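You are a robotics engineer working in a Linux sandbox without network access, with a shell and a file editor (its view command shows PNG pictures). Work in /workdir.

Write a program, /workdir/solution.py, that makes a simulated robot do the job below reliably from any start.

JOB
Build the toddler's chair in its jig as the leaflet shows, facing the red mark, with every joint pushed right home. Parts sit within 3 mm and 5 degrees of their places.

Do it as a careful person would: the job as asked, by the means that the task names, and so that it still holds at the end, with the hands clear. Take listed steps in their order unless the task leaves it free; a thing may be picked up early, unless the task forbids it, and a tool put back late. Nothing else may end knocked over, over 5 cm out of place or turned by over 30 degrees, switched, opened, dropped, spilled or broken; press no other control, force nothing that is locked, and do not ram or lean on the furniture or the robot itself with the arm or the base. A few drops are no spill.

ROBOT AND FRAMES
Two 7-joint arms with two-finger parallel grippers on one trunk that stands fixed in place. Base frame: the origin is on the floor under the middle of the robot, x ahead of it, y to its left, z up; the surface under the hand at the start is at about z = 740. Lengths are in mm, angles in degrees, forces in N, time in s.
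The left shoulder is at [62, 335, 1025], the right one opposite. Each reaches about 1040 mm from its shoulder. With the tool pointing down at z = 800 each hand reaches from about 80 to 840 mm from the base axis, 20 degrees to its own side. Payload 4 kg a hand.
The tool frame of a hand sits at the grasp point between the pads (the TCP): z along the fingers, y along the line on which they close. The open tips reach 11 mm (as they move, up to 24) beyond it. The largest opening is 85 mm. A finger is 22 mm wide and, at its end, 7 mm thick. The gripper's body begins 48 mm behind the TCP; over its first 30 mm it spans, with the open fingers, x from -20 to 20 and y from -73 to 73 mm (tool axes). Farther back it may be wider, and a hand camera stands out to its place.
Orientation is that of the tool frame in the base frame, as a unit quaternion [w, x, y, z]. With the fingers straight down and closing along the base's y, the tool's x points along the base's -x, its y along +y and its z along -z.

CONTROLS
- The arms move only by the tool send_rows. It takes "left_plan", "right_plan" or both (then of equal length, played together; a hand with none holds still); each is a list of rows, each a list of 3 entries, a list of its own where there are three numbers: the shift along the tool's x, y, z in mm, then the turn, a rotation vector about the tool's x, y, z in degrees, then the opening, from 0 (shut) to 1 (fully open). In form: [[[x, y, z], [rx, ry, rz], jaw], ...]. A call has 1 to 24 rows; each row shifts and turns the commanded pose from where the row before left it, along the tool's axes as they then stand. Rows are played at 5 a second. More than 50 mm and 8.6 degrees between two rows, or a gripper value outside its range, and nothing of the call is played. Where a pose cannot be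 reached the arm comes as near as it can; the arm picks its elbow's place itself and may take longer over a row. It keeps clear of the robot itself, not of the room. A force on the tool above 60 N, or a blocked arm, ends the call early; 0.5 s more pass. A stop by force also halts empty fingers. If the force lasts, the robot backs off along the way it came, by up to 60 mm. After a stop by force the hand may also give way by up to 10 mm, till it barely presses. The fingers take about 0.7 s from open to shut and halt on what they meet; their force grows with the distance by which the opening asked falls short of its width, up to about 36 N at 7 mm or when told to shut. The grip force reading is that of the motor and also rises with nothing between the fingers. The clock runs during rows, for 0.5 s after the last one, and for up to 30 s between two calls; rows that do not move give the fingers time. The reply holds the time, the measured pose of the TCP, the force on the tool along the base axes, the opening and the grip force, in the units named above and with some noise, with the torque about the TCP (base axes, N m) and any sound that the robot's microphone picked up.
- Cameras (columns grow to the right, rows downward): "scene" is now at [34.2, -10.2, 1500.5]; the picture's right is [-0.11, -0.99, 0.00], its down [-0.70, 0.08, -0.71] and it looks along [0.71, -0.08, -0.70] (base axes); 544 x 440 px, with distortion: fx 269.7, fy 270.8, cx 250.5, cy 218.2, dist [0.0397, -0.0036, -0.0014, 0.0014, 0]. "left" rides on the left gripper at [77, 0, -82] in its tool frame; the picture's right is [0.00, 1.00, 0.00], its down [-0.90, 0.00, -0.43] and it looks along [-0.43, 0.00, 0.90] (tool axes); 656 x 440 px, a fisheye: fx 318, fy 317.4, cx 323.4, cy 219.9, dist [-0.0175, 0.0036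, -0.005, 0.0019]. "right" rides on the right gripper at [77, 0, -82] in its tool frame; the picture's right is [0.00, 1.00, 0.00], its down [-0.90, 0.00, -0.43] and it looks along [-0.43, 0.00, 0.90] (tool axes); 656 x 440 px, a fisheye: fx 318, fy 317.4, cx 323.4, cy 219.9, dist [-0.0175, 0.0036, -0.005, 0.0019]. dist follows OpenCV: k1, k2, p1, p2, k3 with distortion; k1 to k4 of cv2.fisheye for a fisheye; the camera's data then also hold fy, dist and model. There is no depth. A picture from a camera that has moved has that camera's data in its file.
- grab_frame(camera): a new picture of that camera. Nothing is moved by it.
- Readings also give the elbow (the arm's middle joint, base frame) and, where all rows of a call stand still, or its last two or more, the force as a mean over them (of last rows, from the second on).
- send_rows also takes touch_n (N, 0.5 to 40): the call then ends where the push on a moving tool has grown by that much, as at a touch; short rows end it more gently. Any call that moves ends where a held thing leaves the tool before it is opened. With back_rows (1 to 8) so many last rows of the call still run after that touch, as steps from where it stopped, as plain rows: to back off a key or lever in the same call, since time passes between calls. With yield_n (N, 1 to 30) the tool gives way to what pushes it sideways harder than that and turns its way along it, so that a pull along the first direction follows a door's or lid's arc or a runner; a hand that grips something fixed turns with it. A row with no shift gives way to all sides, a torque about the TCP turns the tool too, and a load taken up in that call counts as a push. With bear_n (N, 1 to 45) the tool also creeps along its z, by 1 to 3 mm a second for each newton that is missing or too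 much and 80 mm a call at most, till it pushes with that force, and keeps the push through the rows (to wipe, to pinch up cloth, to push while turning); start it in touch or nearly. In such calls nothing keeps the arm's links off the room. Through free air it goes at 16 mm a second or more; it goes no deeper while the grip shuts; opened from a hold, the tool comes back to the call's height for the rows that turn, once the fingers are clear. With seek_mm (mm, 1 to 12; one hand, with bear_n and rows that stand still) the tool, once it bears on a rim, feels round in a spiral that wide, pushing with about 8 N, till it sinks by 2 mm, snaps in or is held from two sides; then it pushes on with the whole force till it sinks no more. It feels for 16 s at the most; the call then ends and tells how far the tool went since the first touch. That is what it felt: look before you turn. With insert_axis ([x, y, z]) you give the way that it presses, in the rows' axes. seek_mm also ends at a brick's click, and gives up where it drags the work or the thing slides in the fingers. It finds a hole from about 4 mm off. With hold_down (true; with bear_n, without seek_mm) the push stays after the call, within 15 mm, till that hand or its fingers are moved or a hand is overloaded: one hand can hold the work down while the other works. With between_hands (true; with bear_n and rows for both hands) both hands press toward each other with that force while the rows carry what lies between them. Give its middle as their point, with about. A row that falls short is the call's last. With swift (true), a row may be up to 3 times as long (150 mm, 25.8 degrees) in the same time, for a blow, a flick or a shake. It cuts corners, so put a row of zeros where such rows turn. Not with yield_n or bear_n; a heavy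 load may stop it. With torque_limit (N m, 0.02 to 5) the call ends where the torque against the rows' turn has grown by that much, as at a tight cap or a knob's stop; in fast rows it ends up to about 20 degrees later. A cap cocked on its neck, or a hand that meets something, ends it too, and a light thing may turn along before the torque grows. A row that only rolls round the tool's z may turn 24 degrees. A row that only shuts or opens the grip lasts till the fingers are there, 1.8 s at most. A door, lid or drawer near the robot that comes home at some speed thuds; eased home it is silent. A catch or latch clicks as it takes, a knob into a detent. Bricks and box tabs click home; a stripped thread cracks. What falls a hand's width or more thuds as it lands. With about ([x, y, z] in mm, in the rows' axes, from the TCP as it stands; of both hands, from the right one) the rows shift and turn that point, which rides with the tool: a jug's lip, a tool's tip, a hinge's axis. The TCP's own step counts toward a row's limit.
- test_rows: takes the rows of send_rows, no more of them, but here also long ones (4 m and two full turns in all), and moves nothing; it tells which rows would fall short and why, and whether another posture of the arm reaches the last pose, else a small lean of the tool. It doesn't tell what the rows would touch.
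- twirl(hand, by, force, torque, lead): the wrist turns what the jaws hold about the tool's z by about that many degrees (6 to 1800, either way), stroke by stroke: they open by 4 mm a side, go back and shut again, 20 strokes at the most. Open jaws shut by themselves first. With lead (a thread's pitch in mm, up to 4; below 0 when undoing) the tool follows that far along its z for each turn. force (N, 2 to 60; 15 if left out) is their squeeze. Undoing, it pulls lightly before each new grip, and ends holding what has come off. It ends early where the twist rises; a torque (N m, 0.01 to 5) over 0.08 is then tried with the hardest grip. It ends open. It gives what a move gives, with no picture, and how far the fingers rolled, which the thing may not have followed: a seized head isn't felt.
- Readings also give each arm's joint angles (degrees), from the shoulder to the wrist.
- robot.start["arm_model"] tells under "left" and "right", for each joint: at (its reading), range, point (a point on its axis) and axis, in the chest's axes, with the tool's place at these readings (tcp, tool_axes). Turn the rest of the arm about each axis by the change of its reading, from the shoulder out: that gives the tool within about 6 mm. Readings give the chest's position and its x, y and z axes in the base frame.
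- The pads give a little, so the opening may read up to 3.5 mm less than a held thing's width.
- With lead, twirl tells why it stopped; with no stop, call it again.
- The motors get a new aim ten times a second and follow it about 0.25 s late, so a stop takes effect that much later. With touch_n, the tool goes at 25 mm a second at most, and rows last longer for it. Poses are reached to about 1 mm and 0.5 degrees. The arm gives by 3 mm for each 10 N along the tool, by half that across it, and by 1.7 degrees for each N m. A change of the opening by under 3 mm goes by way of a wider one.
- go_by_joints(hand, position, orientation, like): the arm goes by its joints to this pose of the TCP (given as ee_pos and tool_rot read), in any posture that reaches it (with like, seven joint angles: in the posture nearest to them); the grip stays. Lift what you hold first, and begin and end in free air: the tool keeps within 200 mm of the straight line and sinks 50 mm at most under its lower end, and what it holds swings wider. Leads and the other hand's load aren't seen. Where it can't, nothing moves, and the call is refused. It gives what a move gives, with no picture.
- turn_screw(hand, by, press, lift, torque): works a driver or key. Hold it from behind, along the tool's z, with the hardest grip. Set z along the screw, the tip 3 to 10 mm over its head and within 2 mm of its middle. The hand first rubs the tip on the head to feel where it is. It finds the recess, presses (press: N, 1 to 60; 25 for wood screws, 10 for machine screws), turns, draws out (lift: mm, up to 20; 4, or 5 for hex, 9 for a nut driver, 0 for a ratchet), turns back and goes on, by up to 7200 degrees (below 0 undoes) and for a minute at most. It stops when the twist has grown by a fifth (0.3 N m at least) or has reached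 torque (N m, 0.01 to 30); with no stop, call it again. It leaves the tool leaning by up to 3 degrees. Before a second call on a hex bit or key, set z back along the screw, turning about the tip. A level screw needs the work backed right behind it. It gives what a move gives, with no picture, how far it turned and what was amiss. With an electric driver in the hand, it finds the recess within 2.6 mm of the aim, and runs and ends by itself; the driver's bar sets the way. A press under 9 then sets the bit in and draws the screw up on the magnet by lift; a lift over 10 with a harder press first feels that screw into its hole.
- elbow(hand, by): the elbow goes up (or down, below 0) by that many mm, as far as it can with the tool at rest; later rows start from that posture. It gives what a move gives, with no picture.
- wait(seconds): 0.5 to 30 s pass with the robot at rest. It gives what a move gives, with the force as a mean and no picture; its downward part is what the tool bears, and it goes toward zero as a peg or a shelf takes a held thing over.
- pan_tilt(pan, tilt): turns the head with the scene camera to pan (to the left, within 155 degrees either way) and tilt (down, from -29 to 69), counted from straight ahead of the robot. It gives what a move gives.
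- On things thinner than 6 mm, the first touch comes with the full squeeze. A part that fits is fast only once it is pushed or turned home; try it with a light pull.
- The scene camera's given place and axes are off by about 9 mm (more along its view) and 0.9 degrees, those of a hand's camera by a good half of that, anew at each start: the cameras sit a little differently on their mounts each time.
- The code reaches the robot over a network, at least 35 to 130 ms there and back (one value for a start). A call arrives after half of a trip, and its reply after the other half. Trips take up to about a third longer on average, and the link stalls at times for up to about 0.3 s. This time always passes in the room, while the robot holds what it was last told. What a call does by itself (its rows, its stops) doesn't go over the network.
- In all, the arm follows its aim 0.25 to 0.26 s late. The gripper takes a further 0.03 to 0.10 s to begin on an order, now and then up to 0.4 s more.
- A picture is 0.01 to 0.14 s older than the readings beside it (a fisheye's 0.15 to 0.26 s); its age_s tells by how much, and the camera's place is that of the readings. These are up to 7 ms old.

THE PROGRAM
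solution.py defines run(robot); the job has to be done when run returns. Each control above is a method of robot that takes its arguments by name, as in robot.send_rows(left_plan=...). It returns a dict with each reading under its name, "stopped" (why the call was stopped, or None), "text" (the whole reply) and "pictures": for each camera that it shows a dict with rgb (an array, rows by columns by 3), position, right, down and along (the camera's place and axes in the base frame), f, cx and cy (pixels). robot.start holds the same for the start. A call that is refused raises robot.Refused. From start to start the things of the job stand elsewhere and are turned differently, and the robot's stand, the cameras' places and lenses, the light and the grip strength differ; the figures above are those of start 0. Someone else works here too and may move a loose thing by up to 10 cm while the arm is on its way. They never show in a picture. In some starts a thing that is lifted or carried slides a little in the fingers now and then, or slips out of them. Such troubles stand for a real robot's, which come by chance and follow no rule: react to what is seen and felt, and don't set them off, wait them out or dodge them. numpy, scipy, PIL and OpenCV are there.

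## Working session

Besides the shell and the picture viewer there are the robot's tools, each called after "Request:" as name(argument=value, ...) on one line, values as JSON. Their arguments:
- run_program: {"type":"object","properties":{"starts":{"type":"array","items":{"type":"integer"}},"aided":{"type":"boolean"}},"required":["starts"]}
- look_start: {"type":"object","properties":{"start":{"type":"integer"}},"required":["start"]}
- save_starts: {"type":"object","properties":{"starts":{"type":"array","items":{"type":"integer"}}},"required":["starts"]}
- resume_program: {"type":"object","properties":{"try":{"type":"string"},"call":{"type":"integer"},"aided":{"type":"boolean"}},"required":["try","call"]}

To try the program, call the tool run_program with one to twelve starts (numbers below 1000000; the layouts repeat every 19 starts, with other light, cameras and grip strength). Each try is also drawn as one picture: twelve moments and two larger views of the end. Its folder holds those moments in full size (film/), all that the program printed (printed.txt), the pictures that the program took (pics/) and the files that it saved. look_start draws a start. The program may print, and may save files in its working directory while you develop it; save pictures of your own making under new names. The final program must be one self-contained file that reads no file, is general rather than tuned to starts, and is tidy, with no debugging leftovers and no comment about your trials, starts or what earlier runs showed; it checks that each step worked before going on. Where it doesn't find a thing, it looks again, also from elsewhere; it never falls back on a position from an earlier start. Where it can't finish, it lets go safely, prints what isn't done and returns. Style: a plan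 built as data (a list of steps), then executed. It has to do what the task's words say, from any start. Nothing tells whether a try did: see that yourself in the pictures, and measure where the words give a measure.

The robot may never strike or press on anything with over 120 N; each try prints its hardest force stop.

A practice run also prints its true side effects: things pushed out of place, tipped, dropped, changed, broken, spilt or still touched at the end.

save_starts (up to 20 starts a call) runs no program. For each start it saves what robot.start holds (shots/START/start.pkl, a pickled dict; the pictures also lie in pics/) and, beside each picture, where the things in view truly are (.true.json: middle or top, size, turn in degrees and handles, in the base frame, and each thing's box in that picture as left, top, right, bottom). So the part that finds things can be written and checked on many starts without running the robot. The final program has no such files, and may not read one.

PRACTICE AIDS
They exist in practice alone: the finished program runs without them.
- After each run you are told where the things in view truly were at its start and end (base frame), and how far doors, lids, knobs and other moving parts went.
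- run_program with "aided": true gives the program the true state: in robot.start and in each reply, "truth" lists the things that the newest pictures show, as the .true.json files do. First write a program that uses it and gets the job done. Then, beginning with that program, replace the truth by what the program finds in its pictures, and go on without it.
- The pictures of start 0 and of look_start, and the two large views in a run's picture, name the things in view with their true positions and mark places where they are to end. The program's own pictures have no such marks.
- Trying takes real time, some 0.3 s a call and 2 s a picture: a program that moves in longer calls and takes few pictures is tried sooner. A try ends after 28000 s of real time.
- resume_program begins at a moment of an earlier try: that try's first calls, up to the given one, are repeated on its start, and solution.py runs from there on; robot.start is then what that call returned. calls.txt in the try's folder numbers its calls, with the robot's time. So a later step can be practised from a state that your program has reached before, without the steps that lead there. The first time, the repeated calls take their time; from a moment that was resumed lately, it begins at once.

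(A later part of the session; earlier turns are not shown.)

```bash
cd /workdir; cat src/a_geometry.py src/b_parts.py src/e_reach.py
```

```text
"""Builds the toddler's chair in its jig, step by step as the leaflet shows.

The hand cameras are first calibrated on the jig. Every part is then found by fitting its shape
to the pictures, picked up, measured again in the fingers, set in, pushed home and checked.
Lengths are in mm, angles in degrees, and a pose is a 4 x 4 matrix in the base frame.
"""
import collections
import contextlib
import functools
import itertools
from dataclasses import dataclass, replace

import cv2
import numpy as np
from scipy.optimize import least_squares
from scipy.spatial import ConvexHull
from scipy.spatial.transform import Rotation

# ---------------------------------------------------------------------------- poses and shapes

UP = np.array([0.0, 0.0, 1.0])
norm = np.linalg.norm


def shift(x=0.0, y=0.0, z=0.0):
    pose = np.eye(4)
    pose[:3, 3] = x, y, z
    return pose


def turn(x=0.0, y=0.0, z=0.0):
    """A turn by the rotation vector (x, y, z)."""
    pose = np.eye(4)
    pose[:3, :3] = cv2.Rodrigues(np.radians([float(x), float(y), float(z)]))[0]
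    return pose


def nudge(six):
    return shift(*six[:3]) @ turn(*six[3:])


def inverse(pose):
    back = np.eye(4)
    back[:3, :3] = pose[:3, :3].T
    back[:3, 3] = -pose[:3, 3] @ pose[:3, :3]
    return back


def apply(pose, points):
    return np.asarray(points, float) @ pose[:3, :3].T + pose[:3, 3]


def turn_of(pose):
    return np.degrees(Rotation.from_matrix(pose[:3, :3]).as_rotvec())


def offset_of(pose, place):
    """How far a pose is from a place, in mm and in degrees."""
    return norm(pose[:3, 3] - place[:3, 3]), norm(turn_of(inverse(place) @ pose))


def partway(start, goal, share):
    """The pose at that share of a straight move."""
    return shift(*(goal[:3, 3] - start[:3, 3]) * share) @ start @ turn(*turn_of(inverse(start) @ goal) * share)


def lean_of(pose):
    """The angle between a pose's z and the vertical."""
    return np.degrees(np.arccos(np.clip(pose[2, 2], -1, 1)))


def levelled(pose, z):
    """An upright pose at height z with the place and heading of the given one."""
    return shift(*pose[:2, 3], z) @ turn(z=np.degrees(np.arctan2(pose[1, 0], pose[0, 0])))


def unit(vectors):
    return vectors / (norm(vectors, axis=-1, keepdims=True) + 1e-12)


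def box(x, y, z):
    """Corners of a box; each span is (low, high) or a half width."""
    spans = [(-span, span) if np.isscalar(span) else span for span in (x, y, z)]
    return np.array(list(itertools.product(*spans)), float)


def prism(outline, low, high):
    """Corners of an outline in x, y drawn out along z."""
    return np.array([(x, y, z) for x, y in outline for z in (low, high)], float)


def plank(outline, half):
    """Corners of an outline in x, z drawn out along y."""
    return np.array([(x, y, z) for x, z in outline for y in (-half, half)], float)


def both_ends(piece):
    return [piece, piece * [-1, 1, 1]]


class Shape:
    """A solid made of convex pieces, with points sampled along its edges and over its faces."""

    def __init__(self, pieces, spacing=2.5, rounding=1.2):
        self.pieces, self.rounding = pieces, rounding
        self.corners = np.vstack(pieces)
        self.low, self.high = self.corners.min(0), self.corners.max(0)
        self.middle = (self.low + self.high) / 2
        self.radius = norm(self.high - self.low) / 2
        hulls = [ConvexHull(piece) for piece in pieces]
        faces = [np.unique(hull.equations.round(6), axis=0) for hull in hulls]
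        most = max(map(len, faces))
        self.planes = np.array([np.resize(face, (most, 4)) for face in faces], np.float32)
        self._sample_edges(hulls, spacing)
        self._sample_faces(hulls)

    def _heights(self, points):
        """Height of the points over every face, as [piece, face, point]."""
        points = np.asarray(points, np.float32).reshape(-1, 3)
        return self.planes[..., :3] @ points.T + self.planes[..., 3:]

    def distance(self, points):
        """A lower bound of the distance to the solid, negative inside it."""
        return self._heights(points).max(1).min(0).reshape(np.shape(points)[:-1])

    def hides(self, eye, points):
        """Whether the solid lies between the eye and each point."""
        start, end = self._heights(eye) + 0.05, self._heights(points) + 0.05
        cross = start / (start - end + 1e-9)
        enter = np.where(start > 0, np.where(end > 0, 2, cross), 0).max(1)
        leave = np.where(end > 0, cross, 1).min(1)
        return (enter < np.minimum(leave, 1)).any(0)

    def _sample_edges(self, hulls, spacing):
        points, along = [], []
        for hull in hulls:
            for one, neighbours in enumerate(hull.neighbors):
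                for other in neighbours[neighbours > one]:
                    if hull.equations[one, :3] @ hull.equations[other, :3] < 0.995:
                        a, b = hull.points[np.intersect1d(*hull.simplices[[one, other]])]
                        count = int(round(norm(b - a) / spacing))
                        points += [a + (b - a) * (i + 0.5) / count for i in range(count)]
                        along += [unit(b - a)] * count
        _, first = np.unique(np.round(points, 1), axis=0, return_index=True)
        points, along = np.array(points)[first], np.array(along)[first]
        # The share of a small ring round an edge that is solid gives the angle between its faces.
        across = unit(np.cross(along, [0.31, 0.53, 0.79]))
        angles = np.linspace(0, 2 * np.pi, 48, endpoint=False)[:, None, None]
        ring = np.cos(angles) * across + np.sin(angles) * np.cross(along, across)
        solid = self.distance(points + 0.3 * ring) < 1e-3
        share = solid.mean(0)
        real = (abs(share - 0.5) > 0.035) & (share < 0.9)
        self.edge_points, self.edge_along = points[real], along[real]
        self.edge_out = -unit((ring * solid[..., None]).sum(0))[real]
        self.edge_angle = 360 * share[real]

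    def _sample_faces(self, hulls, count=700):
        chance = np.random.default_rng(0)
        corners = np.vstack([hull.points[hull.simplices] for hull in hulls])
        out = np.vstack([hull.equations[:, :3] for hull in hulls])
        area = norm(np.cross(corners[:, 1] - corners[:, 0], corners[:, 2] - corners[:, 0]), axis=1)
        which = chance.choice(len(area), count, p=area / area.sum())
        points = (chance.dirichlet([1, 1, 1], count)[..., None] * corners[which]).sum(1)
        self.skin = points[self.distance(points + 0.2 * out[which]) > 0.1]
        self.core = points - 2 * out[which]


@dataclass(eq=False)
class Body:
    """A shape at a place."""
    kind: str
    shape: Shape
    pose: np.ndarray

    @property
    def middle(self):
        return apply(self.pose, self.shape.middle)

    def at(self, pose):
        return Body(self.kind, self.shape, pose)

    def distance(self, points):
        return self.shape.distance(apply(inverse(self.pose), points))

    def overlaps(self, other):
        """Whether a good share of either body lies within the other."""
        if norm(self.middle - other.middle) > self.shape.radius + other.shape.radius:
            return False
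        return any((a.distance(apply(b.pose, b.shape.core)) < 0).mean() > 0.05
                   for a, b in ((self, other), (other, self)))

    def hides(self, eye, points):
        off_ray = norm(np.cross(unit(points - eye), self.middle - eye), axis=1)
        hidden = off_ray < self.shape.radius
        if hidden.any():
            back = inverse(self.pose)
            hidden[hidden] = self.shape.hides(apply(back, eye), apply(back, points[hidden]))
        return hidden


def pieces_of(bodies):
    """The corners of all the bodies' convex pieces, the lowest piece first."""
    pieces = [apply(body.pose, piece) for body in bodies for piece in body.shape.pieces]
    return sorted(pieces, key=lambda piece: piece[:, 2].max())


def joined(bodies):
    return Body(bodies[0].kind, Shape(pieces_of(bodies)), np.eye(4))


# ---------------------------------------------------------------------------- the kit

TABLE_Z = 740.0
PLATE, SOCKET = 18.0, 14.0
HALF_PITCH = 95.0
PIN_AT = HALF_PITCH / 3
LEG_HEIGHT, RAIL_HEIGHT, BOARD_HEIGHT, PEG_HEIGHT, SLAT_HEIGHT = 130.0, 34.0, 16.0, 54.0, 38.7
STAND_HEIGHT = 52.0
TENON, GROOVE_FOOT, POST_SHOULDER, POST_HEIGHT = 46.0, 64.0, 181.0, 197.0
RAIL_FOOT, SEAT = LEG_HEIGHT - RAIL_HEIGHT, LEG_HEIGHT + BOARD_HEIGHT


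def pin(low, high, foot=0.0):
    """A square pin with a tapered top, and a tapered foot of the given length."""
    return np.vstack([box(6, 6, (low + foot, high - 4)), box(4, 4, (low, high))])


def frame(outer, inner, z):
    """The four sides of a square ring."""
    return (both_ends(box((inner, outer), outer, z))
            + [box(inner, (inner, outer), z), box(inner, (-outer, -inner), z)])


def leg_pieces():
    """Dovetail slots open toward +x and +y round a square mortise."""
    floor = LEG_HEIGHT - RAIL_HEIGHT
    outlines = [[(-19, -19), (19, -19), (19, -7), (-19, -7)],
                [(9.4, -7), (19, -7), (19, -4.7)],
                [(9.4, 7), (19, 4.7), (19, 19), (9.4, 19)],
                [(6.7, -7), (9.4, -7), (9.4, 9.4), (6.7, 9.4)],
                [(7, 7), (19, 7), (19, 19), (7, 19)]]
    outlines += [[(y, x) for x, y in outline] for outline in outlines[:4]]
    return [box(19, 19, (0, floor))] + [prism(outline, floor, LEG_HEIGHT) for outline in outlines]


def rail_pieces():
    tail = np.vstack([prism([(75.6, -3.9), (75.6, 3.9), (85, -6.2), (85, 6.2)], 4, RAIL_HEIGHT - 4),
                      prism([(75.6, -2), (75.6, 2), (83, -3.8), (83, 3.8)], 0, RAIL_HEIGHT)])
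    return [box(75.6, 9, (0, RAIL_HEIGHT))] + both_ends(tail)


def board_pieces():
    z = (0, BOARD_HEIGHT)
    hole = (HALF_PITCH - 7, HALF_PITCH + 7)
    return ([box(120, (7, 28), z), box(120, (-28, -7), z), box(hole[0], 8, z)]
            + both_ends(box((hole[1], 120), 8, z)))


def post_pieces():
    """The groove opens toward +x."""
    z = (TENON, POST_SHOULDER)
    return [pin(0, TENON + 5, foot=3), pin(POST_SHOULDER, POST_HEIGHT),
            box((-14, 6), 14, z), box(14, (4.6, 14), z), box(14, (-14, -4.6), z),
            box(14, 14, (TENON, GROOVE_FOOT))]


def slat_pieces():
    low, high = SLAT_HEIGHT / 2 - 12, SLAT_HEIGHT / 2 + 12
    end = plank([(51, low), (72, 0), (85.5, 0), (88, 2.5), (88, SLAT_HEIGHT - 2.5),
                 (85.5, SLAT_HEIGHT), (72, SLAT_HEIGHT), (51, high)], 4)
    return [box(51, 4, (low, high))] + both_ends(end)


def top_rail_pieces():
    crown = [(0, 52), (30, 50.5), (55, 47), (86, 32), (86, 0)]
    return ([plank(crown + [(-x, z) for x, z in crown], 12)]
            + both_ends(box((86, 119.5), 12, (0, 32))))


def rack_pieces():
    """Two walls with three slots each, on a base."""
    teeth = [box((71, 87), y, (8, 24)) for y in ((-62, -48.5), (-39.5, -4.5), (4.5, 39.5), (48.5, 62))]
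    return [box(87, 62, (0, 8))] + [piece for tooth in teeth for piece in both_ends(tooth)]


def jig_pieces():
    """The red mark lies toward -x."""
    socket = frame(31.6, 19.6, (PLATE, PLATE + SOCKET))
    corners = box(HALF_PITCH, HALF_PITCH, 0)[::2]
    return [box(134.6, 134.6, (0, PLATE))] + [side + corner for corner in corners for side in socket]


SHAPES = {
    "leg": Shape(leg_pieces()),
    "plain rail": Shape(rail_pieces()),
    "pinned rail": Shape(rail_pieces() + both_ends(pin(RAIL_HEIGHT, 50) + [PIN_AT, 0, 0])),
    "board": Shape(board_pieces()),
    "peg": Shape([pin(0, PEG_HEIGHT, foot=3)], 1.5, rounding=2.5),
    "post": Shape(post_pieces()),
    "slat": Shape(slat_pieces()),
    "top rail": Shape(top_rail_pieces()),
    "jig": Shape(jig_pieces(), 5, rounding=0),
    "stand": Shape([box(122, 27.5, (0, STAND_HEIGHT))], 5),
    "rack": Shape(rack_pieces(), 4),
    "leaflet": Shape([apply(shift(z=1.4) @ turn(y=25), box((0, 2), 210, (0, 297)))], 6),
    "wall": Shape([box(1000, (-200, 0), (0, 2000))], 500),
}

SQUARE = ("leg", "post", "peg")

# The kit as it is laid out: each kind, its number, and the height of its foot over the table.
KIT = [("stand", 1, 0), ("post", 2, 6), ("leg", 4, 0), ("slat", 3, 8), ("pinned rail", 2, 0),
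       ("plain rail", 2, 0), ("top rail", 1, 0), ("board", 4, 0), ("peg", 2, 26), ("leaflet", 1, 0)]

# The heights over its foot at which an upright thing's outline shows best from above.
OUTLINE_LEVELS = {"stand": [52], "post": [181, 140], "leg": [130], "slat": [30], "pinned rail": [34],
                  "plain rail": [34], "top rail": [32], "board": [16], "peg": [52], "leaflet": [4]}


def part(kind, pose):
    return Body(kind, SHAPES[kind], pose)


# ---------------------------------------------------------------------------- reach and room

SIDE = {"left": 1, "right": -1}
UPPER_ARM, FOREARM, WRIST_TO_TCP = 420.8, 314.3, 309.5
JOINT_LIMITS = np.array([165, 120, 165, 140, 168, 113, 166])
TRUNK_RADIUS = 175.0
DOWN = turn(y=180)


def shoulder_of(side):
    return np.array([60.0, 330.0 * side, 1024.8])


def joints_for(side, tool, swivel=0.0):
    """Joint angles for a tool pose with the elbow swung out by swivel; None if out of range."""
    wrist = tool[:3, 3] - WRIST_TO_TCP * tool[:3, 2] - shoulder_of(side)
    span = norm(wrist)
    if not 280 < span < UPPER_ARM + FOREARM - 4:
        return None
    ahead = wrist / span
    above = unit(UP - ahead * ahead[2])
    outward = side * unit(np.array([-ahead[1], ahead[0], 0.0]))
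    along = (UPPER_ARM ** 2 + span ** 2 - FOREARM ** 2) / (2 * span)
    swung = above * np.cos(np.radians(swivel)) + outward * np.sin(np.radians(swivel))
    elbow = ahead * along + swung * np.sqrt(UPPER_ARM ** 2 - along ** 2)
    angles, axes = [], np.eye(3)
    for link in (elbow, wrist - elbow, tool[:3, 2]):
        x, y, z = link @ axes
        bend = -1 if not angles and x < 0 else 1
        angles += [np.degrees(np.arctan2(bend * y, bend * x)), bend * np.degrees(np.arctan2(np.hypot(x, y), z))]
        axes = axes @ (turn(z=angles[-2]) @ turn(y=angles[-1]))[:3, :3]
    x, y, _ = -tool[:3, 0] @ axes
    joints = np.array(angles + [np.degrees(np.arctan2(y, x))]) * [-side, 1, side, 1, side, 1, side]
    return joints if (abs(joints) < JOINT_LIMITS).all() and joints[5] > 14 else None


def arm_at(side, joints):
    """The tool pose and points along the arm's links at these joint angles."""
    q = joints * np.array([-side, 1, side, 1, side, 1, side])
    pose, points = shift(*shoulder_of(side)), []
    for i, (length, bare) in enumerate(((UPPER_ARM, 1), (FOREARM, 1), (WRIST_TO_TCP, 0.4))):
        pose = pose @ turn(z=q[2 * i]) @ turn(y=q[2 * i + 1])
        points.append(apply(pose, np.outer(np.linspace(0, bare * length, 8), UP)))
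        pose = pose @ shift(z=length)
    return pose @ turn(z=q[6] + 180), np.vstack(points)


@functools.cache
def hand_shape(opening):
    """Fingers, housing and cameras in the tool frame."""
    ring = [(41 * np.cos(a), 41 * np.sin(a)) for a in np.radians(np.arange(22.5, 360, 45))]
    housing = [prism(ring, -210, -95), box((-58, -30), 18, (-126, -80)),
               box((62, 96), 18, (-120, -80)), box((30, 70), 8, (-128, -100)),
               box((35, 78), 47, (-178, -126))]
    return Shape(finger_pieces(opening) + housing, 8)


@functools.cache
def probes_of(shape):
    return np.vstack([shape.corners, shape.edge_points, shape.skin[::2]])


@functools.lru_cache(256)
def bounds_of(shape, pose_bytes):
    corners = apply(np.frombuffer(pose_bytes).reshape(4, 4), shape.corners)
    return corners.min(0), corners.max(0)


def gap_to(points, bodies, most=40.0):
    """The least distance from the points to the bodies, up to most."""
    columns = np.ascontiguousarray(points.T)
    low, high = columns.min(1), columns.max(1)
    bounds = np.reshape([bounds_of(body.shape, body.pose.tobytes()) for body in bodies], (-1, 2, 3))
    apart = np.maximum(bounds[:, 0] - high, low - bounds[:, 1]).max(1)
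    for body, bound in zip(bodies, apart):
        if bound < max(most, 0):
            shape, back = body.shape, inverse(body.pose)
            local = back[:3, :3] @ columns + back[:3, 3:]
            near = np.maximum(shape.low[:, None] - local, local - shape.high[:, None]).max(0) < most
            if near.any():
                most = min(most, float(shape.distance(local[:, near].T).min()))
    return most


def looking_at(target, distance, heading, slant):
    """The tool pose whose camera looks at target toward heading, slant off the vertical."""
    return shift(*target) @ turn(z=heading) @ turn(y=-slant) @ DOWN @ shift(z=-distance) @ inverse(CAMERA)
```

```bash
cd /workdir; cat src/f_hand.py src/i_look.py
```

```text
# ---------------------------------------------------------------------------- moving

class Trouble(Exception):
    """A step went wrong in a way that a new look and a new plan may mend."""


class Stuck(Trouble):
    """A step went wrong in a way that is likely to come again."""


class Refused(Trouble):
    """The robot did not take a call."""


class Slipped(Trouble):
    """The held part has left the fingers; body is where it last was."""

    def __init__(self, body):
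        super().__init__(f"the {body.kind} slipped out of the fingers")
        self.body = body


@dataclass(eq=False)
class Stance:
    """A tool pose with the joint angles that reach it."""
    tool: np.ndarray
    joints: np.ndarray


class Room:
    """What is known to be where, and the robot's latest readings."""

    def __init__(self, robot):
        self.robot, self.readings = robot, robot.start
        self.jig, self.rack, self.rack_home, self.views = None, None, None, []
        self.bodies, self.loose, self.lost, self.holders = [], [], [], []
        self.built, self.done, self.stops, self.misses = {}, set(), [], []
        self.hands = [Hand(self, name) for name in ("right", "left")]

    def call(self, control, **arguments):
        try:
            reply = getattr(self.robot, control)(**arguments)
        except self.robot.Refused as refusal:
            raise Refused(f"{control} was refused: {refusal}") from None
        if "time_s" in reply:
            self.readings = reply
        return reply

    def besides(self, *bodies):
        return [body for body in self.bodies if body not in bodies]

    def group_of(self, holder):
        """The rack or the stand, and the parts that stand in it, the farthest first."""
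        held = [body for body in self.loose
                if body is not holder and lean_of(body.pose) < 5 and holder.distance(body.pose[:3, 3]) < 3]
        return [holder, *sorted(held, key=lambda body: -body.middle[0])]

    def remove(self, body):
        self.bodies, self.loose = self.besides(body), [other for other in self.loose if other is not body]
        self.built = {name: other for name, other in self.built.items() if other is not body}

    def lay(self, body):
        self.bodies.append(body)
        self.loose.append(body)

    def lose(self, body):
        self.remove(body)
        self.lost.append(body)

    def gap(self, points, bodies, most=40.0):
        return gap_to(points, bodies, min(most, points[:, 2].min() - TABLE_Z))


class Hand:
    """One arm with its gripper and camera. load is the held part, placed in the tool frame."""

    def __init__(self, room, name):
        self.room, self.name, self.side = room, name, SIDE[name]
        self.mount = Mount()
        self.rest = np.array([-20.0 * (self.side > 0), -10, 0, 105, 0, 85, 0])
        self.aim, self.jaw, self.load = self.tool, self.opening / 85, None

    def reading(self, what):
        return np.array(self.room.readings[f"{self.name}_{what}"], float)

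    @property
    def tool(self):
        pose = shift(*self.reading("ee_pos"))
        pose[:3, :3] = Rotation.from_quat(np.roll(self.reading("tool_rot"), -1)).as_matrix()
        return pose

    @property
    def joints(self):
        return self.reading("joint angles")

    @property
    def opening(self):
        return float(np.clip(self.reading("opening"), 0, 85))

    @property
    def held(self):
        return self.load.at(self.tool @ self.load.pose)

    @property
    def other(self):
        return next(hand for hand in self.room.hands if hand is not self)

    def stance(self, tool):
        """A stance for the tool pose with the elbow as high as may be; None if out of reach."""
        if norm(tool[:3, 3] - WRIST_TO_TCP * tool[:3, 2] - shoulder_of(self.side)) < UPPER_ARM + FOREARM:
            for swivel in (0, -20, 20, -40):
                joints = joints_for(self.side, tool, swivel)
                if joints is not None:
                    return Stance(tool, joints)
        return None

    def arm_gap(self, joints, bodies, other_joints):
        """How far the arm's links stay from the bodies, the table, the trunk and the other arm."""
        (tool, links), (other_tool, others) = arm_at(self.side, joints), arm_at(-self.side, other_joints)
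        palms = [apply(pose, [[0, 0, -110], [0, 0, -50]]) for pose in (tool, other_tool)]
        girth = np.r_[np.full(len(links), 55), 110, 80]
        apart = norm(np.vstack([links, palms[0]])[:, None] - np.vstack([others, palms[1]]), axis=2)
        return min(self.room.gap(links, bodies, 120) - 60, norm(links[:, :2], axis=1).min() - TRUNK_RADIUS,
                   (apart - girth - girth[:, None]).min())

    def probes(self):
        points = probes_of(hand_shape(round(self.opening)))
        return np.vstack([points, apply(self.load.pose, probes_of(self.load.shape))]) if self.load else points

    def gap_at(self, joints):
        """How far the arm, the hand and its load stay from everything else at these joint angles."""
        return min(self.room.gap(apply(arm_at(self.side, joints)[0], self.probes()), self.room.bodies),
                   self.arm_gap(joints, self.room.bodies, self.other.joints))

    def _move(self, control, **arguments):
        """Makes a call that moves this hand and tells whether it ended at a touch."""
        stopped = self.room.call(control, **arguments)["stopped"]
        if stopped:
            self.aim = self.tool
        if self.load and (self.opening < 3 or "left the tool" in (stopped or "")):
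            fallen, self.load = self.held, None
            raise Slipped(fallen)
        if stopped and "touch_n" not in arguments:
            raise Trouble(stopped)
        return bool(stopped)

    def rows(self, rows, **options):
        return self._move("send_rows", **{f"{self.name}_plan": rows}, **options)

    def line(self, goal, step=25.0, **options):
        """Moves the tool straight to goal; tells whether a touch ended the move."""
        start = self.aim
        way, twist = goal[:3, 3] - start[:3, 3], turn_of(inverse(start) @ goal)
        count = int(min(24, max(norm(way) / step, norm(twist) / 4) + 1))
        rows = [[(way @ (start @ turn(*twist * i / count))[:3, :3] / count).tolist(),
                 (twist / count).tolist(), self.jaw] for i in range(count)]
        touched = self.rows(rows, **options)
        share = (self.tool[:3, 3] - start[:3, 3]) @ way / (way @ way + 1e-6) if touched else 1.0
        self.aim = shift(*way * share) @ start @ turn(*twist * np.clip(share, 0, 1))
        return touched

    def grip(self, opening):
        """Sets the fingers to an opening in mm; zero grips as hard as they can."""
        if abs(self.jaw - opening / 85) > 0.01:
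            self.jaw = opening / 85
            self.rows([[[0, 0, 0], [0, 0, 0], self.jaw]] * 2)

    def hone(self, goal, tolerance):
        """Corrects what the last move fell short of goal."""
        for _ in range(2):
            error = goal[:3, 3] - self.tool[:3, 3]
            if norm(error) > tolerance:
                self.line(shift(*error) @ self.aim @ turn(*turn_of(inverse(self.tool) @ goal)))

    def swing(self, stance):
        """Goes to a stance along a straight line in the joint angles."""
        quaternion = np.roll(Rotation.from_matrix(stance.tool[:3, :3]).as_quat(), 1)
        self._move("go_by_joints", hand=self.name, position=stance.tool[:3, 3].tolist(),
                   orientation=quaternion.tolist(), like=stance.joints.tolist())
        self.aim = stance.tool

    def travel(self, goal):
        for refusals in range(4):
            route = next(itertools.islice(Router(self).routes(goal), 3 * refusals, None), None)
            if route is None:
                break
            with contextlib.suppress(Refused):
                for stance in route:
                    self.swing(stance)
                return
        raise Refused(f"the {self.name} arm has no clear way")

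    def park(self):
        """Takes the arm up and back, out of the other's way."""
        joints = np.r_[self.rest[:6], np.clip(self.joints[6], -150, 150)]
        if abs(joints - self.joints).max() > 12:
            self.travel(Stance(arm_at(self.side, joints)[0], joints))

    def view_of(self, picture):
        view = View(picture, self.mount, self.tool, self.opening)
        if self.other.load:
            view.blockers.append(Body("hand", hand_shape(round(self.other.opening)), self.other.tool))
        return view

    def look(self):
        """A picture taken after the arm has come to rest."""
        self.room.call("wait", seconds=0.5)
        return self.view_of(self.room.call("grab_frame", camera=self.name)["pictures"][self.name])


class Router:
    """Finds ways for an arm, as lists of joint angles, that keep clear of everything known."""

    def __init__(self, hand):
        self.hand, self.probes, self.gap = hand, hand.probes(), functools.cache(hand.gap_at)

    def tool(self, joints):
        return arm_at(self.hand.side, joints)[0]

    def clear(self, start, end, slope):
        """Whether the gap grows by slope per mm of way from both ends, till it is ample."""
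        ends = [apply(self.tool(joints), self.probes) for joints in (start, end)]
        length = max(norm(ends[1] - ends[0], axis=1).max(), 2 * abs(np.subtract(end, start)).max())
        shares = np.linspace(0, 1, int(length / 12) + 3)[1:-1]
        first, last = (min(0.7 * self.gap(joints), self.gap(joints)) - 1 for joints in (start, end))
        needs = np.minimum(first + slope * length * shares, last + slope * length * (1 - shares))
        return all(self.gap(tuple(start + share * np.subtract(end, start))) > min(need, 25)
                   for share, need in zip(shares, needs))

    def raised(self, joints, height):
        """The joint angles with the tool that much higher: straight up if it can, else from the shoulder."""
        stance = self.hand.stance(shift(z=height) @ self.tool(joints))
        if stance and abs(stance.joints - joints).max() < 60:
            return stance.joints
        return np.clip(joints + height / 10 * np.array([0, -1, 0, 0.5, 0, 0.5, 0]), -JOINT_LIMITS, JOINT_LIMITS)

    def arcs(self, first, last):
        """The straight way, and ever higher ones."""
        marks = first, (first + last) / 2, last
        floors = [self.tool(joints)[2, 3] for joints in marks]
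        options = [[]] + [[self.raised(joints, by)] for by in (40, 90) for joints in (first, last)]
        for level in max(floors[::2]) + np.array([5, 50, 110, 180, 260]):
            a, b, c = (self.raised(joints, max(0, level - floor)) for joints, floor in zip(marks, floors))
            options += [[a], [c], [b], [a, c], [a, b, c]]
        for slope, stops in itertools.product((0.15, 0.03), options):
            path = [tuple(joints) for joints in (first, *stops, last)]
            if all(self.gap(joints) > 8 for joints in path[1:-1]):
                if all(self.clear(start, end, slope) for start, end in zip(path, path[1:])):
                    yield stops

    def detours(self, first, last):
        """Ways found by random steps from both ends."""
        chance, ends = np.random.default_rng(2), (first, last)
        trees = [[[tuple(end)]] for end in ends]
        for i in range(600):
            own, other = trees[i % 2], trees[1 - i % 2]
            path = own[chance.integers(len(own))][:3]
            step = chance.normal([0, -4, 0, 0, 0, 0, 0], [8, 6, 3, 8, 8, 10, 12]) * chance.uniform(0.2, 1.6)
            joints = tuple(path[-1] + step + chance.uniform(0, 0.6) ** 2 * (ends[1 - i % 2] - path[-1]))
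            bent = (np.abs(joints) < JOINT_LIMITS).all() and min(joints[3], joints[5]) > 14
            over_table = not self.hand.load or self.tool(joints)[0, 3] > min(self.tool(end)[0, 3] for end in ends) - 20
            if bent and over_table and self.gap(joints) > 8 and self.clear(path[-1], joints, 0.03):
                own.append(path + [joints])
                for rest in other[:1] + other[:0:-1][:4]:
                    if self.clear(joints, rest[-1], 0.03):
                        stops = (path + [joints] + rest[::-1])[1:-1]
                        yield np.array(stops[::-1] if i % 2 else stops)

    def stages(self, start, end):
        """The robot bends a swing to keep a load from tilting; short stages hold it to the way that was checked."""
        ups = [self.tool(start + share * (end - start))[2, :3] for share in np.linspace(0, 1, 5)]
        tilt = np.degrees(norm(ups - unit(np.linspace(ups[0], ups[-1], 5)), axis=1).max())
        return np.linspace(start, end, int(np.sqrt(tilt / 3.5)) + 2 if self.hand.load else 2)[1:]

    def routes(self, goal):
        """Lists of stances that lead to goal, the best first."""
        ends = self.hand.joints, goal.joints
        for stops in itertools.chain(self.arcs(*ends), self.detours(*ends)):
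            path = [ends[0], *stops, ends[1]]
            stops = [joints for start, end in zip(path, path[1:]) for joints in self.stages(start, end)]
            yield [Stance(self.tool(joints), joints) for joints in stops[:-1]] + [goal]


# ---------------------------------------------------------------------------- looking round

# Views over the table: how far beyond the jig, how far to the hand's side of it, and the slant.
SURVEY = {"left": [(-90, 330, 0), (210, 330, -10), (290, 100, -20)],
          "right": [(-140, 0, 5), (-130, 330, 0), (100, 460, 0), (290, 380, -15), (290, 100, -15), (0, 170, 0)]}
# Close views of the jig: how far before its middle, distance, heading and slant.
CLOSE_VIEWS = [(40, 250, 270, 35), (0, 260, 180, 0), (40, 230, 90, 25)]


def look_from(hand, tools):
    """A list with the view from the first of these tool poses that the hand can safely get to."""
    if not hand.other.load:
        hand.other.park()
    for stance in filter(None, map(hand.stance, tools)):
        if hand.gap_at(stance.joints) > 15:
            with contextlib.suppress(Refused):
                hand.travel(stance)
                return [hand.look()]
    return []


def look_down(hand, x, y, slant=0.0, z=TABLE_Z + 20):
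    """A list with a view of a spot from above, as near to that slant as reach and room allow."""
    tries = itertools.product((0, 50, 100), (380, 450, 320, 520), (0, -15, -30))
    return look_from(hand, (looking_at([x, y - np.sign(y) * inward, z], distance, 180, slant + more)
                            for inward, distance, more in tries))


def look_across(hand, target):
    """A list with a view of a spot from the side."""
    x, y, _ = target - shoulder_of(hand.side)
    bearing = np.degrees(np.arctan2(y, x))
    tries = itertools.product((45, 30), (300, 370, 440), (-30, -60, 0), (180, 0))
    return look_from(hand, (looking_at(target, distance, bearing + hand.side * round_by + over, -slant if over else slant)
                            for slant, distance, round_by, over in tries))


def look_over_table(room, centre):
    return [view for hand in room.hands[::-1] for beyond, aside, slant in SURVEY[hand.name]
            for view in look_down(hand, centre[0] + beyond, centre[1] + hand.side * aside, slant)]


def look_round(room, height):
    """Views of the chair from both sides, aimed at that height over the jig."""
    return [view for hand in room.hands for view in look_across(hand, room.jig.middle + height * UP)]


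def survey(room):
    """Finds the jig, calibrates the hand cameras on it, and finds the kit."""
    unseen = Shape([box((300, 1200), 800, (TABLE_Z, TABLE_Z + 220))], 500)
    room.bodies = [Body("unseen", unseen, np.eye(4))]
    views = [hand.view_of(room.robot.start["pictures"][hand.name]) for hand in room.hands]
    jig = find_jig(views) or find_jig(look_over_table(room, (550, 0)))
    if jig is None:
        raise Trouble("the jig is nowhere to be seen")
    for offset in ((0, 0), (60, 50)):
        views += look_over_table(room, jig.middle[:2] + offset)
        jig = calibrate(jig, views)
        kit = find_kit(views, jig)
        if len(kit) > sum(count for _, count, _ in KIT):
            break
    room.bodies = [jig, find_wall(views, jig), *kit]
    for hand in room.hands:
        for before, distance, heading, slant in CLOSE_VIEWS:
            views += look_from(hand, (looking_at(jig.middle - [before, 0, 0], distance + more, hand.side * heading, slant)
                                      for more in (0, 40, 80)))
    jig.pose = calibrate(jig, views).pose
    for body in kit:
        body.pose = fit(body, views, [2, 2, 0, 0, 0, 2], room.besides(body)).pose
    room.jig, room.views = jig, views
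    room.loose = [body for body in kit if body.kind in HOLDS]
    room.holders = [body.at(body.pose) for body in kit if body.kind in ("post", "peg")]
    room.rack = next((body for body in kit if body.kind == "rack"), None)
    room.rack_home = room.rack and room.rack.pose
    note('survey', len(views), len(kit), jig.pose[:3, 3], [h.mount.error for h in room.hands], round(agreement(jig, views)[0], 2))


def still_there(room, body, views, least=0.35):
    """False if the views show that a body is not at its known place."""
    share, amount = agreement(body, views, room.besides(body))
    if share < 0.4 and amount > 60:
        share, amount = agreement(fit(body, views, [1, 1, 0, 0, 0, 1], room.besides(body), (2, 2)),
                                  views, room.besides(body))
    return share > least or amount < 60


def review(room, body, view):
    """Measures a part anew before it is gripped; if it or a neighbour has gone, that counts as lost."""
    others = room.besides(body)
    level = abs(body.pose[2, :3]).max() > 0.9999
    seen = fit(body, [view], [3, 3, 0, 0, 0, 3] if level else [1, 1, 0.2, 0.2, 0.2, 1], others)
    seen = identify(seen, [*room.views, view], others)
    note('seen', off(seen.pose, body.pose), np.round(agreement(seen, [view], others), 2).tolist())
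    if seen.kind == body.kind and norm(seen.middle - body.middle) < 8:
        body.pose = seen.pose
    for other in room.loose:
        if norm(other.middle - body.middle) < 230 and not still_there(room, other, [view]):
            note('NOT THERE', other.kind, other.middle, agreement(other, [view], room.besides(other)))
            room.lose(other)


def follow_rack(room, views, offset=(0, 0, 0)):
    """Moves the rack and its slats to where the views show them, which is anywhere on the way to offset."""
    group = room.group_of(room.rack)
    others, whole = room.besides(*group), joined(group)
    guesses = [whole.at(shift(*guess)) for guess in np.linspace(offset, 0, int(norm(offset) / 20 + 1.9))]
    options = [whole] + [settle(guess, views, [12, 15, 0, 0, 0, 12], others, tries=800) for guess in guesses]
    options = [fit(option, views, [2, 2, 0, 0, 0, 2], others) for option in options]
    seen = max(options, key=lambda option: evidence(option, views, others))
    note('rack', off(seen.pose @ room.rack.pose, shift(*offset) @ room.rack.pose), np.round(agreement(seen, views, others), 2).tolist())
    if evidence(seen, views, others) > 25:
        for body in group:
            body.pose = seen.pose @ body.pose


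def search(room):
    """Looks for the lost parts round where they last were, and then over the whole table."""
    x, y, _ = room.lost[0].middle
    note('== search', room.lost[0].kind, room.lost[0].middle, state=state_of(room))
    hand = room.hands[int(y > room.jig.middle[1])]
    hand.grip(85)
    views = [view for beyond, aside, slant in ((-40, 0, -25), (0, 130, 0), (40, 0, 15), (0, -130, 0))
             for view in look_down(hand, x + beyond, y + aside, slant)]
    if room.rack:
        follow_rack(room, views)
    for centre, half_size in (((x, y), (300, 300)), (room.jig.middle + [130, 0, 0], (370, 620))):
        for body in [*room.loose, *room.built.values()]:
            if not still_there(room, body, views):
                note('NOT THERE', body.kind, body.middle, agreement(body, views, room.besides(body)))
                room.lose(body)
        for body in list(room.lost):
            seen = body if evidence(body, views, room.bodies) > 25 else None
            seen = seen or find_stray(body.kind, views, centre, half_size, room.bodies)
            if seen:
                note('FOUND', seen.kind, seen.middle, seen.middle - body.middle, 'lean', round(lean_of(seen.pose)), np.round(agreement(seen, views, room.bodies), 2).tolist())
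                room.lost.remove(body)
                room.lay(seen)
        room.views = views
        if not room.lost:
            return
        if half_size[1] < 600:
            views = views + look_over_table(room, room.jig.middle) + look_round(room, 0)
    missing, room.lost = room.lost, []
    raise Stuck(f"a {missing[0].kind} is nowhere to be seen")
```

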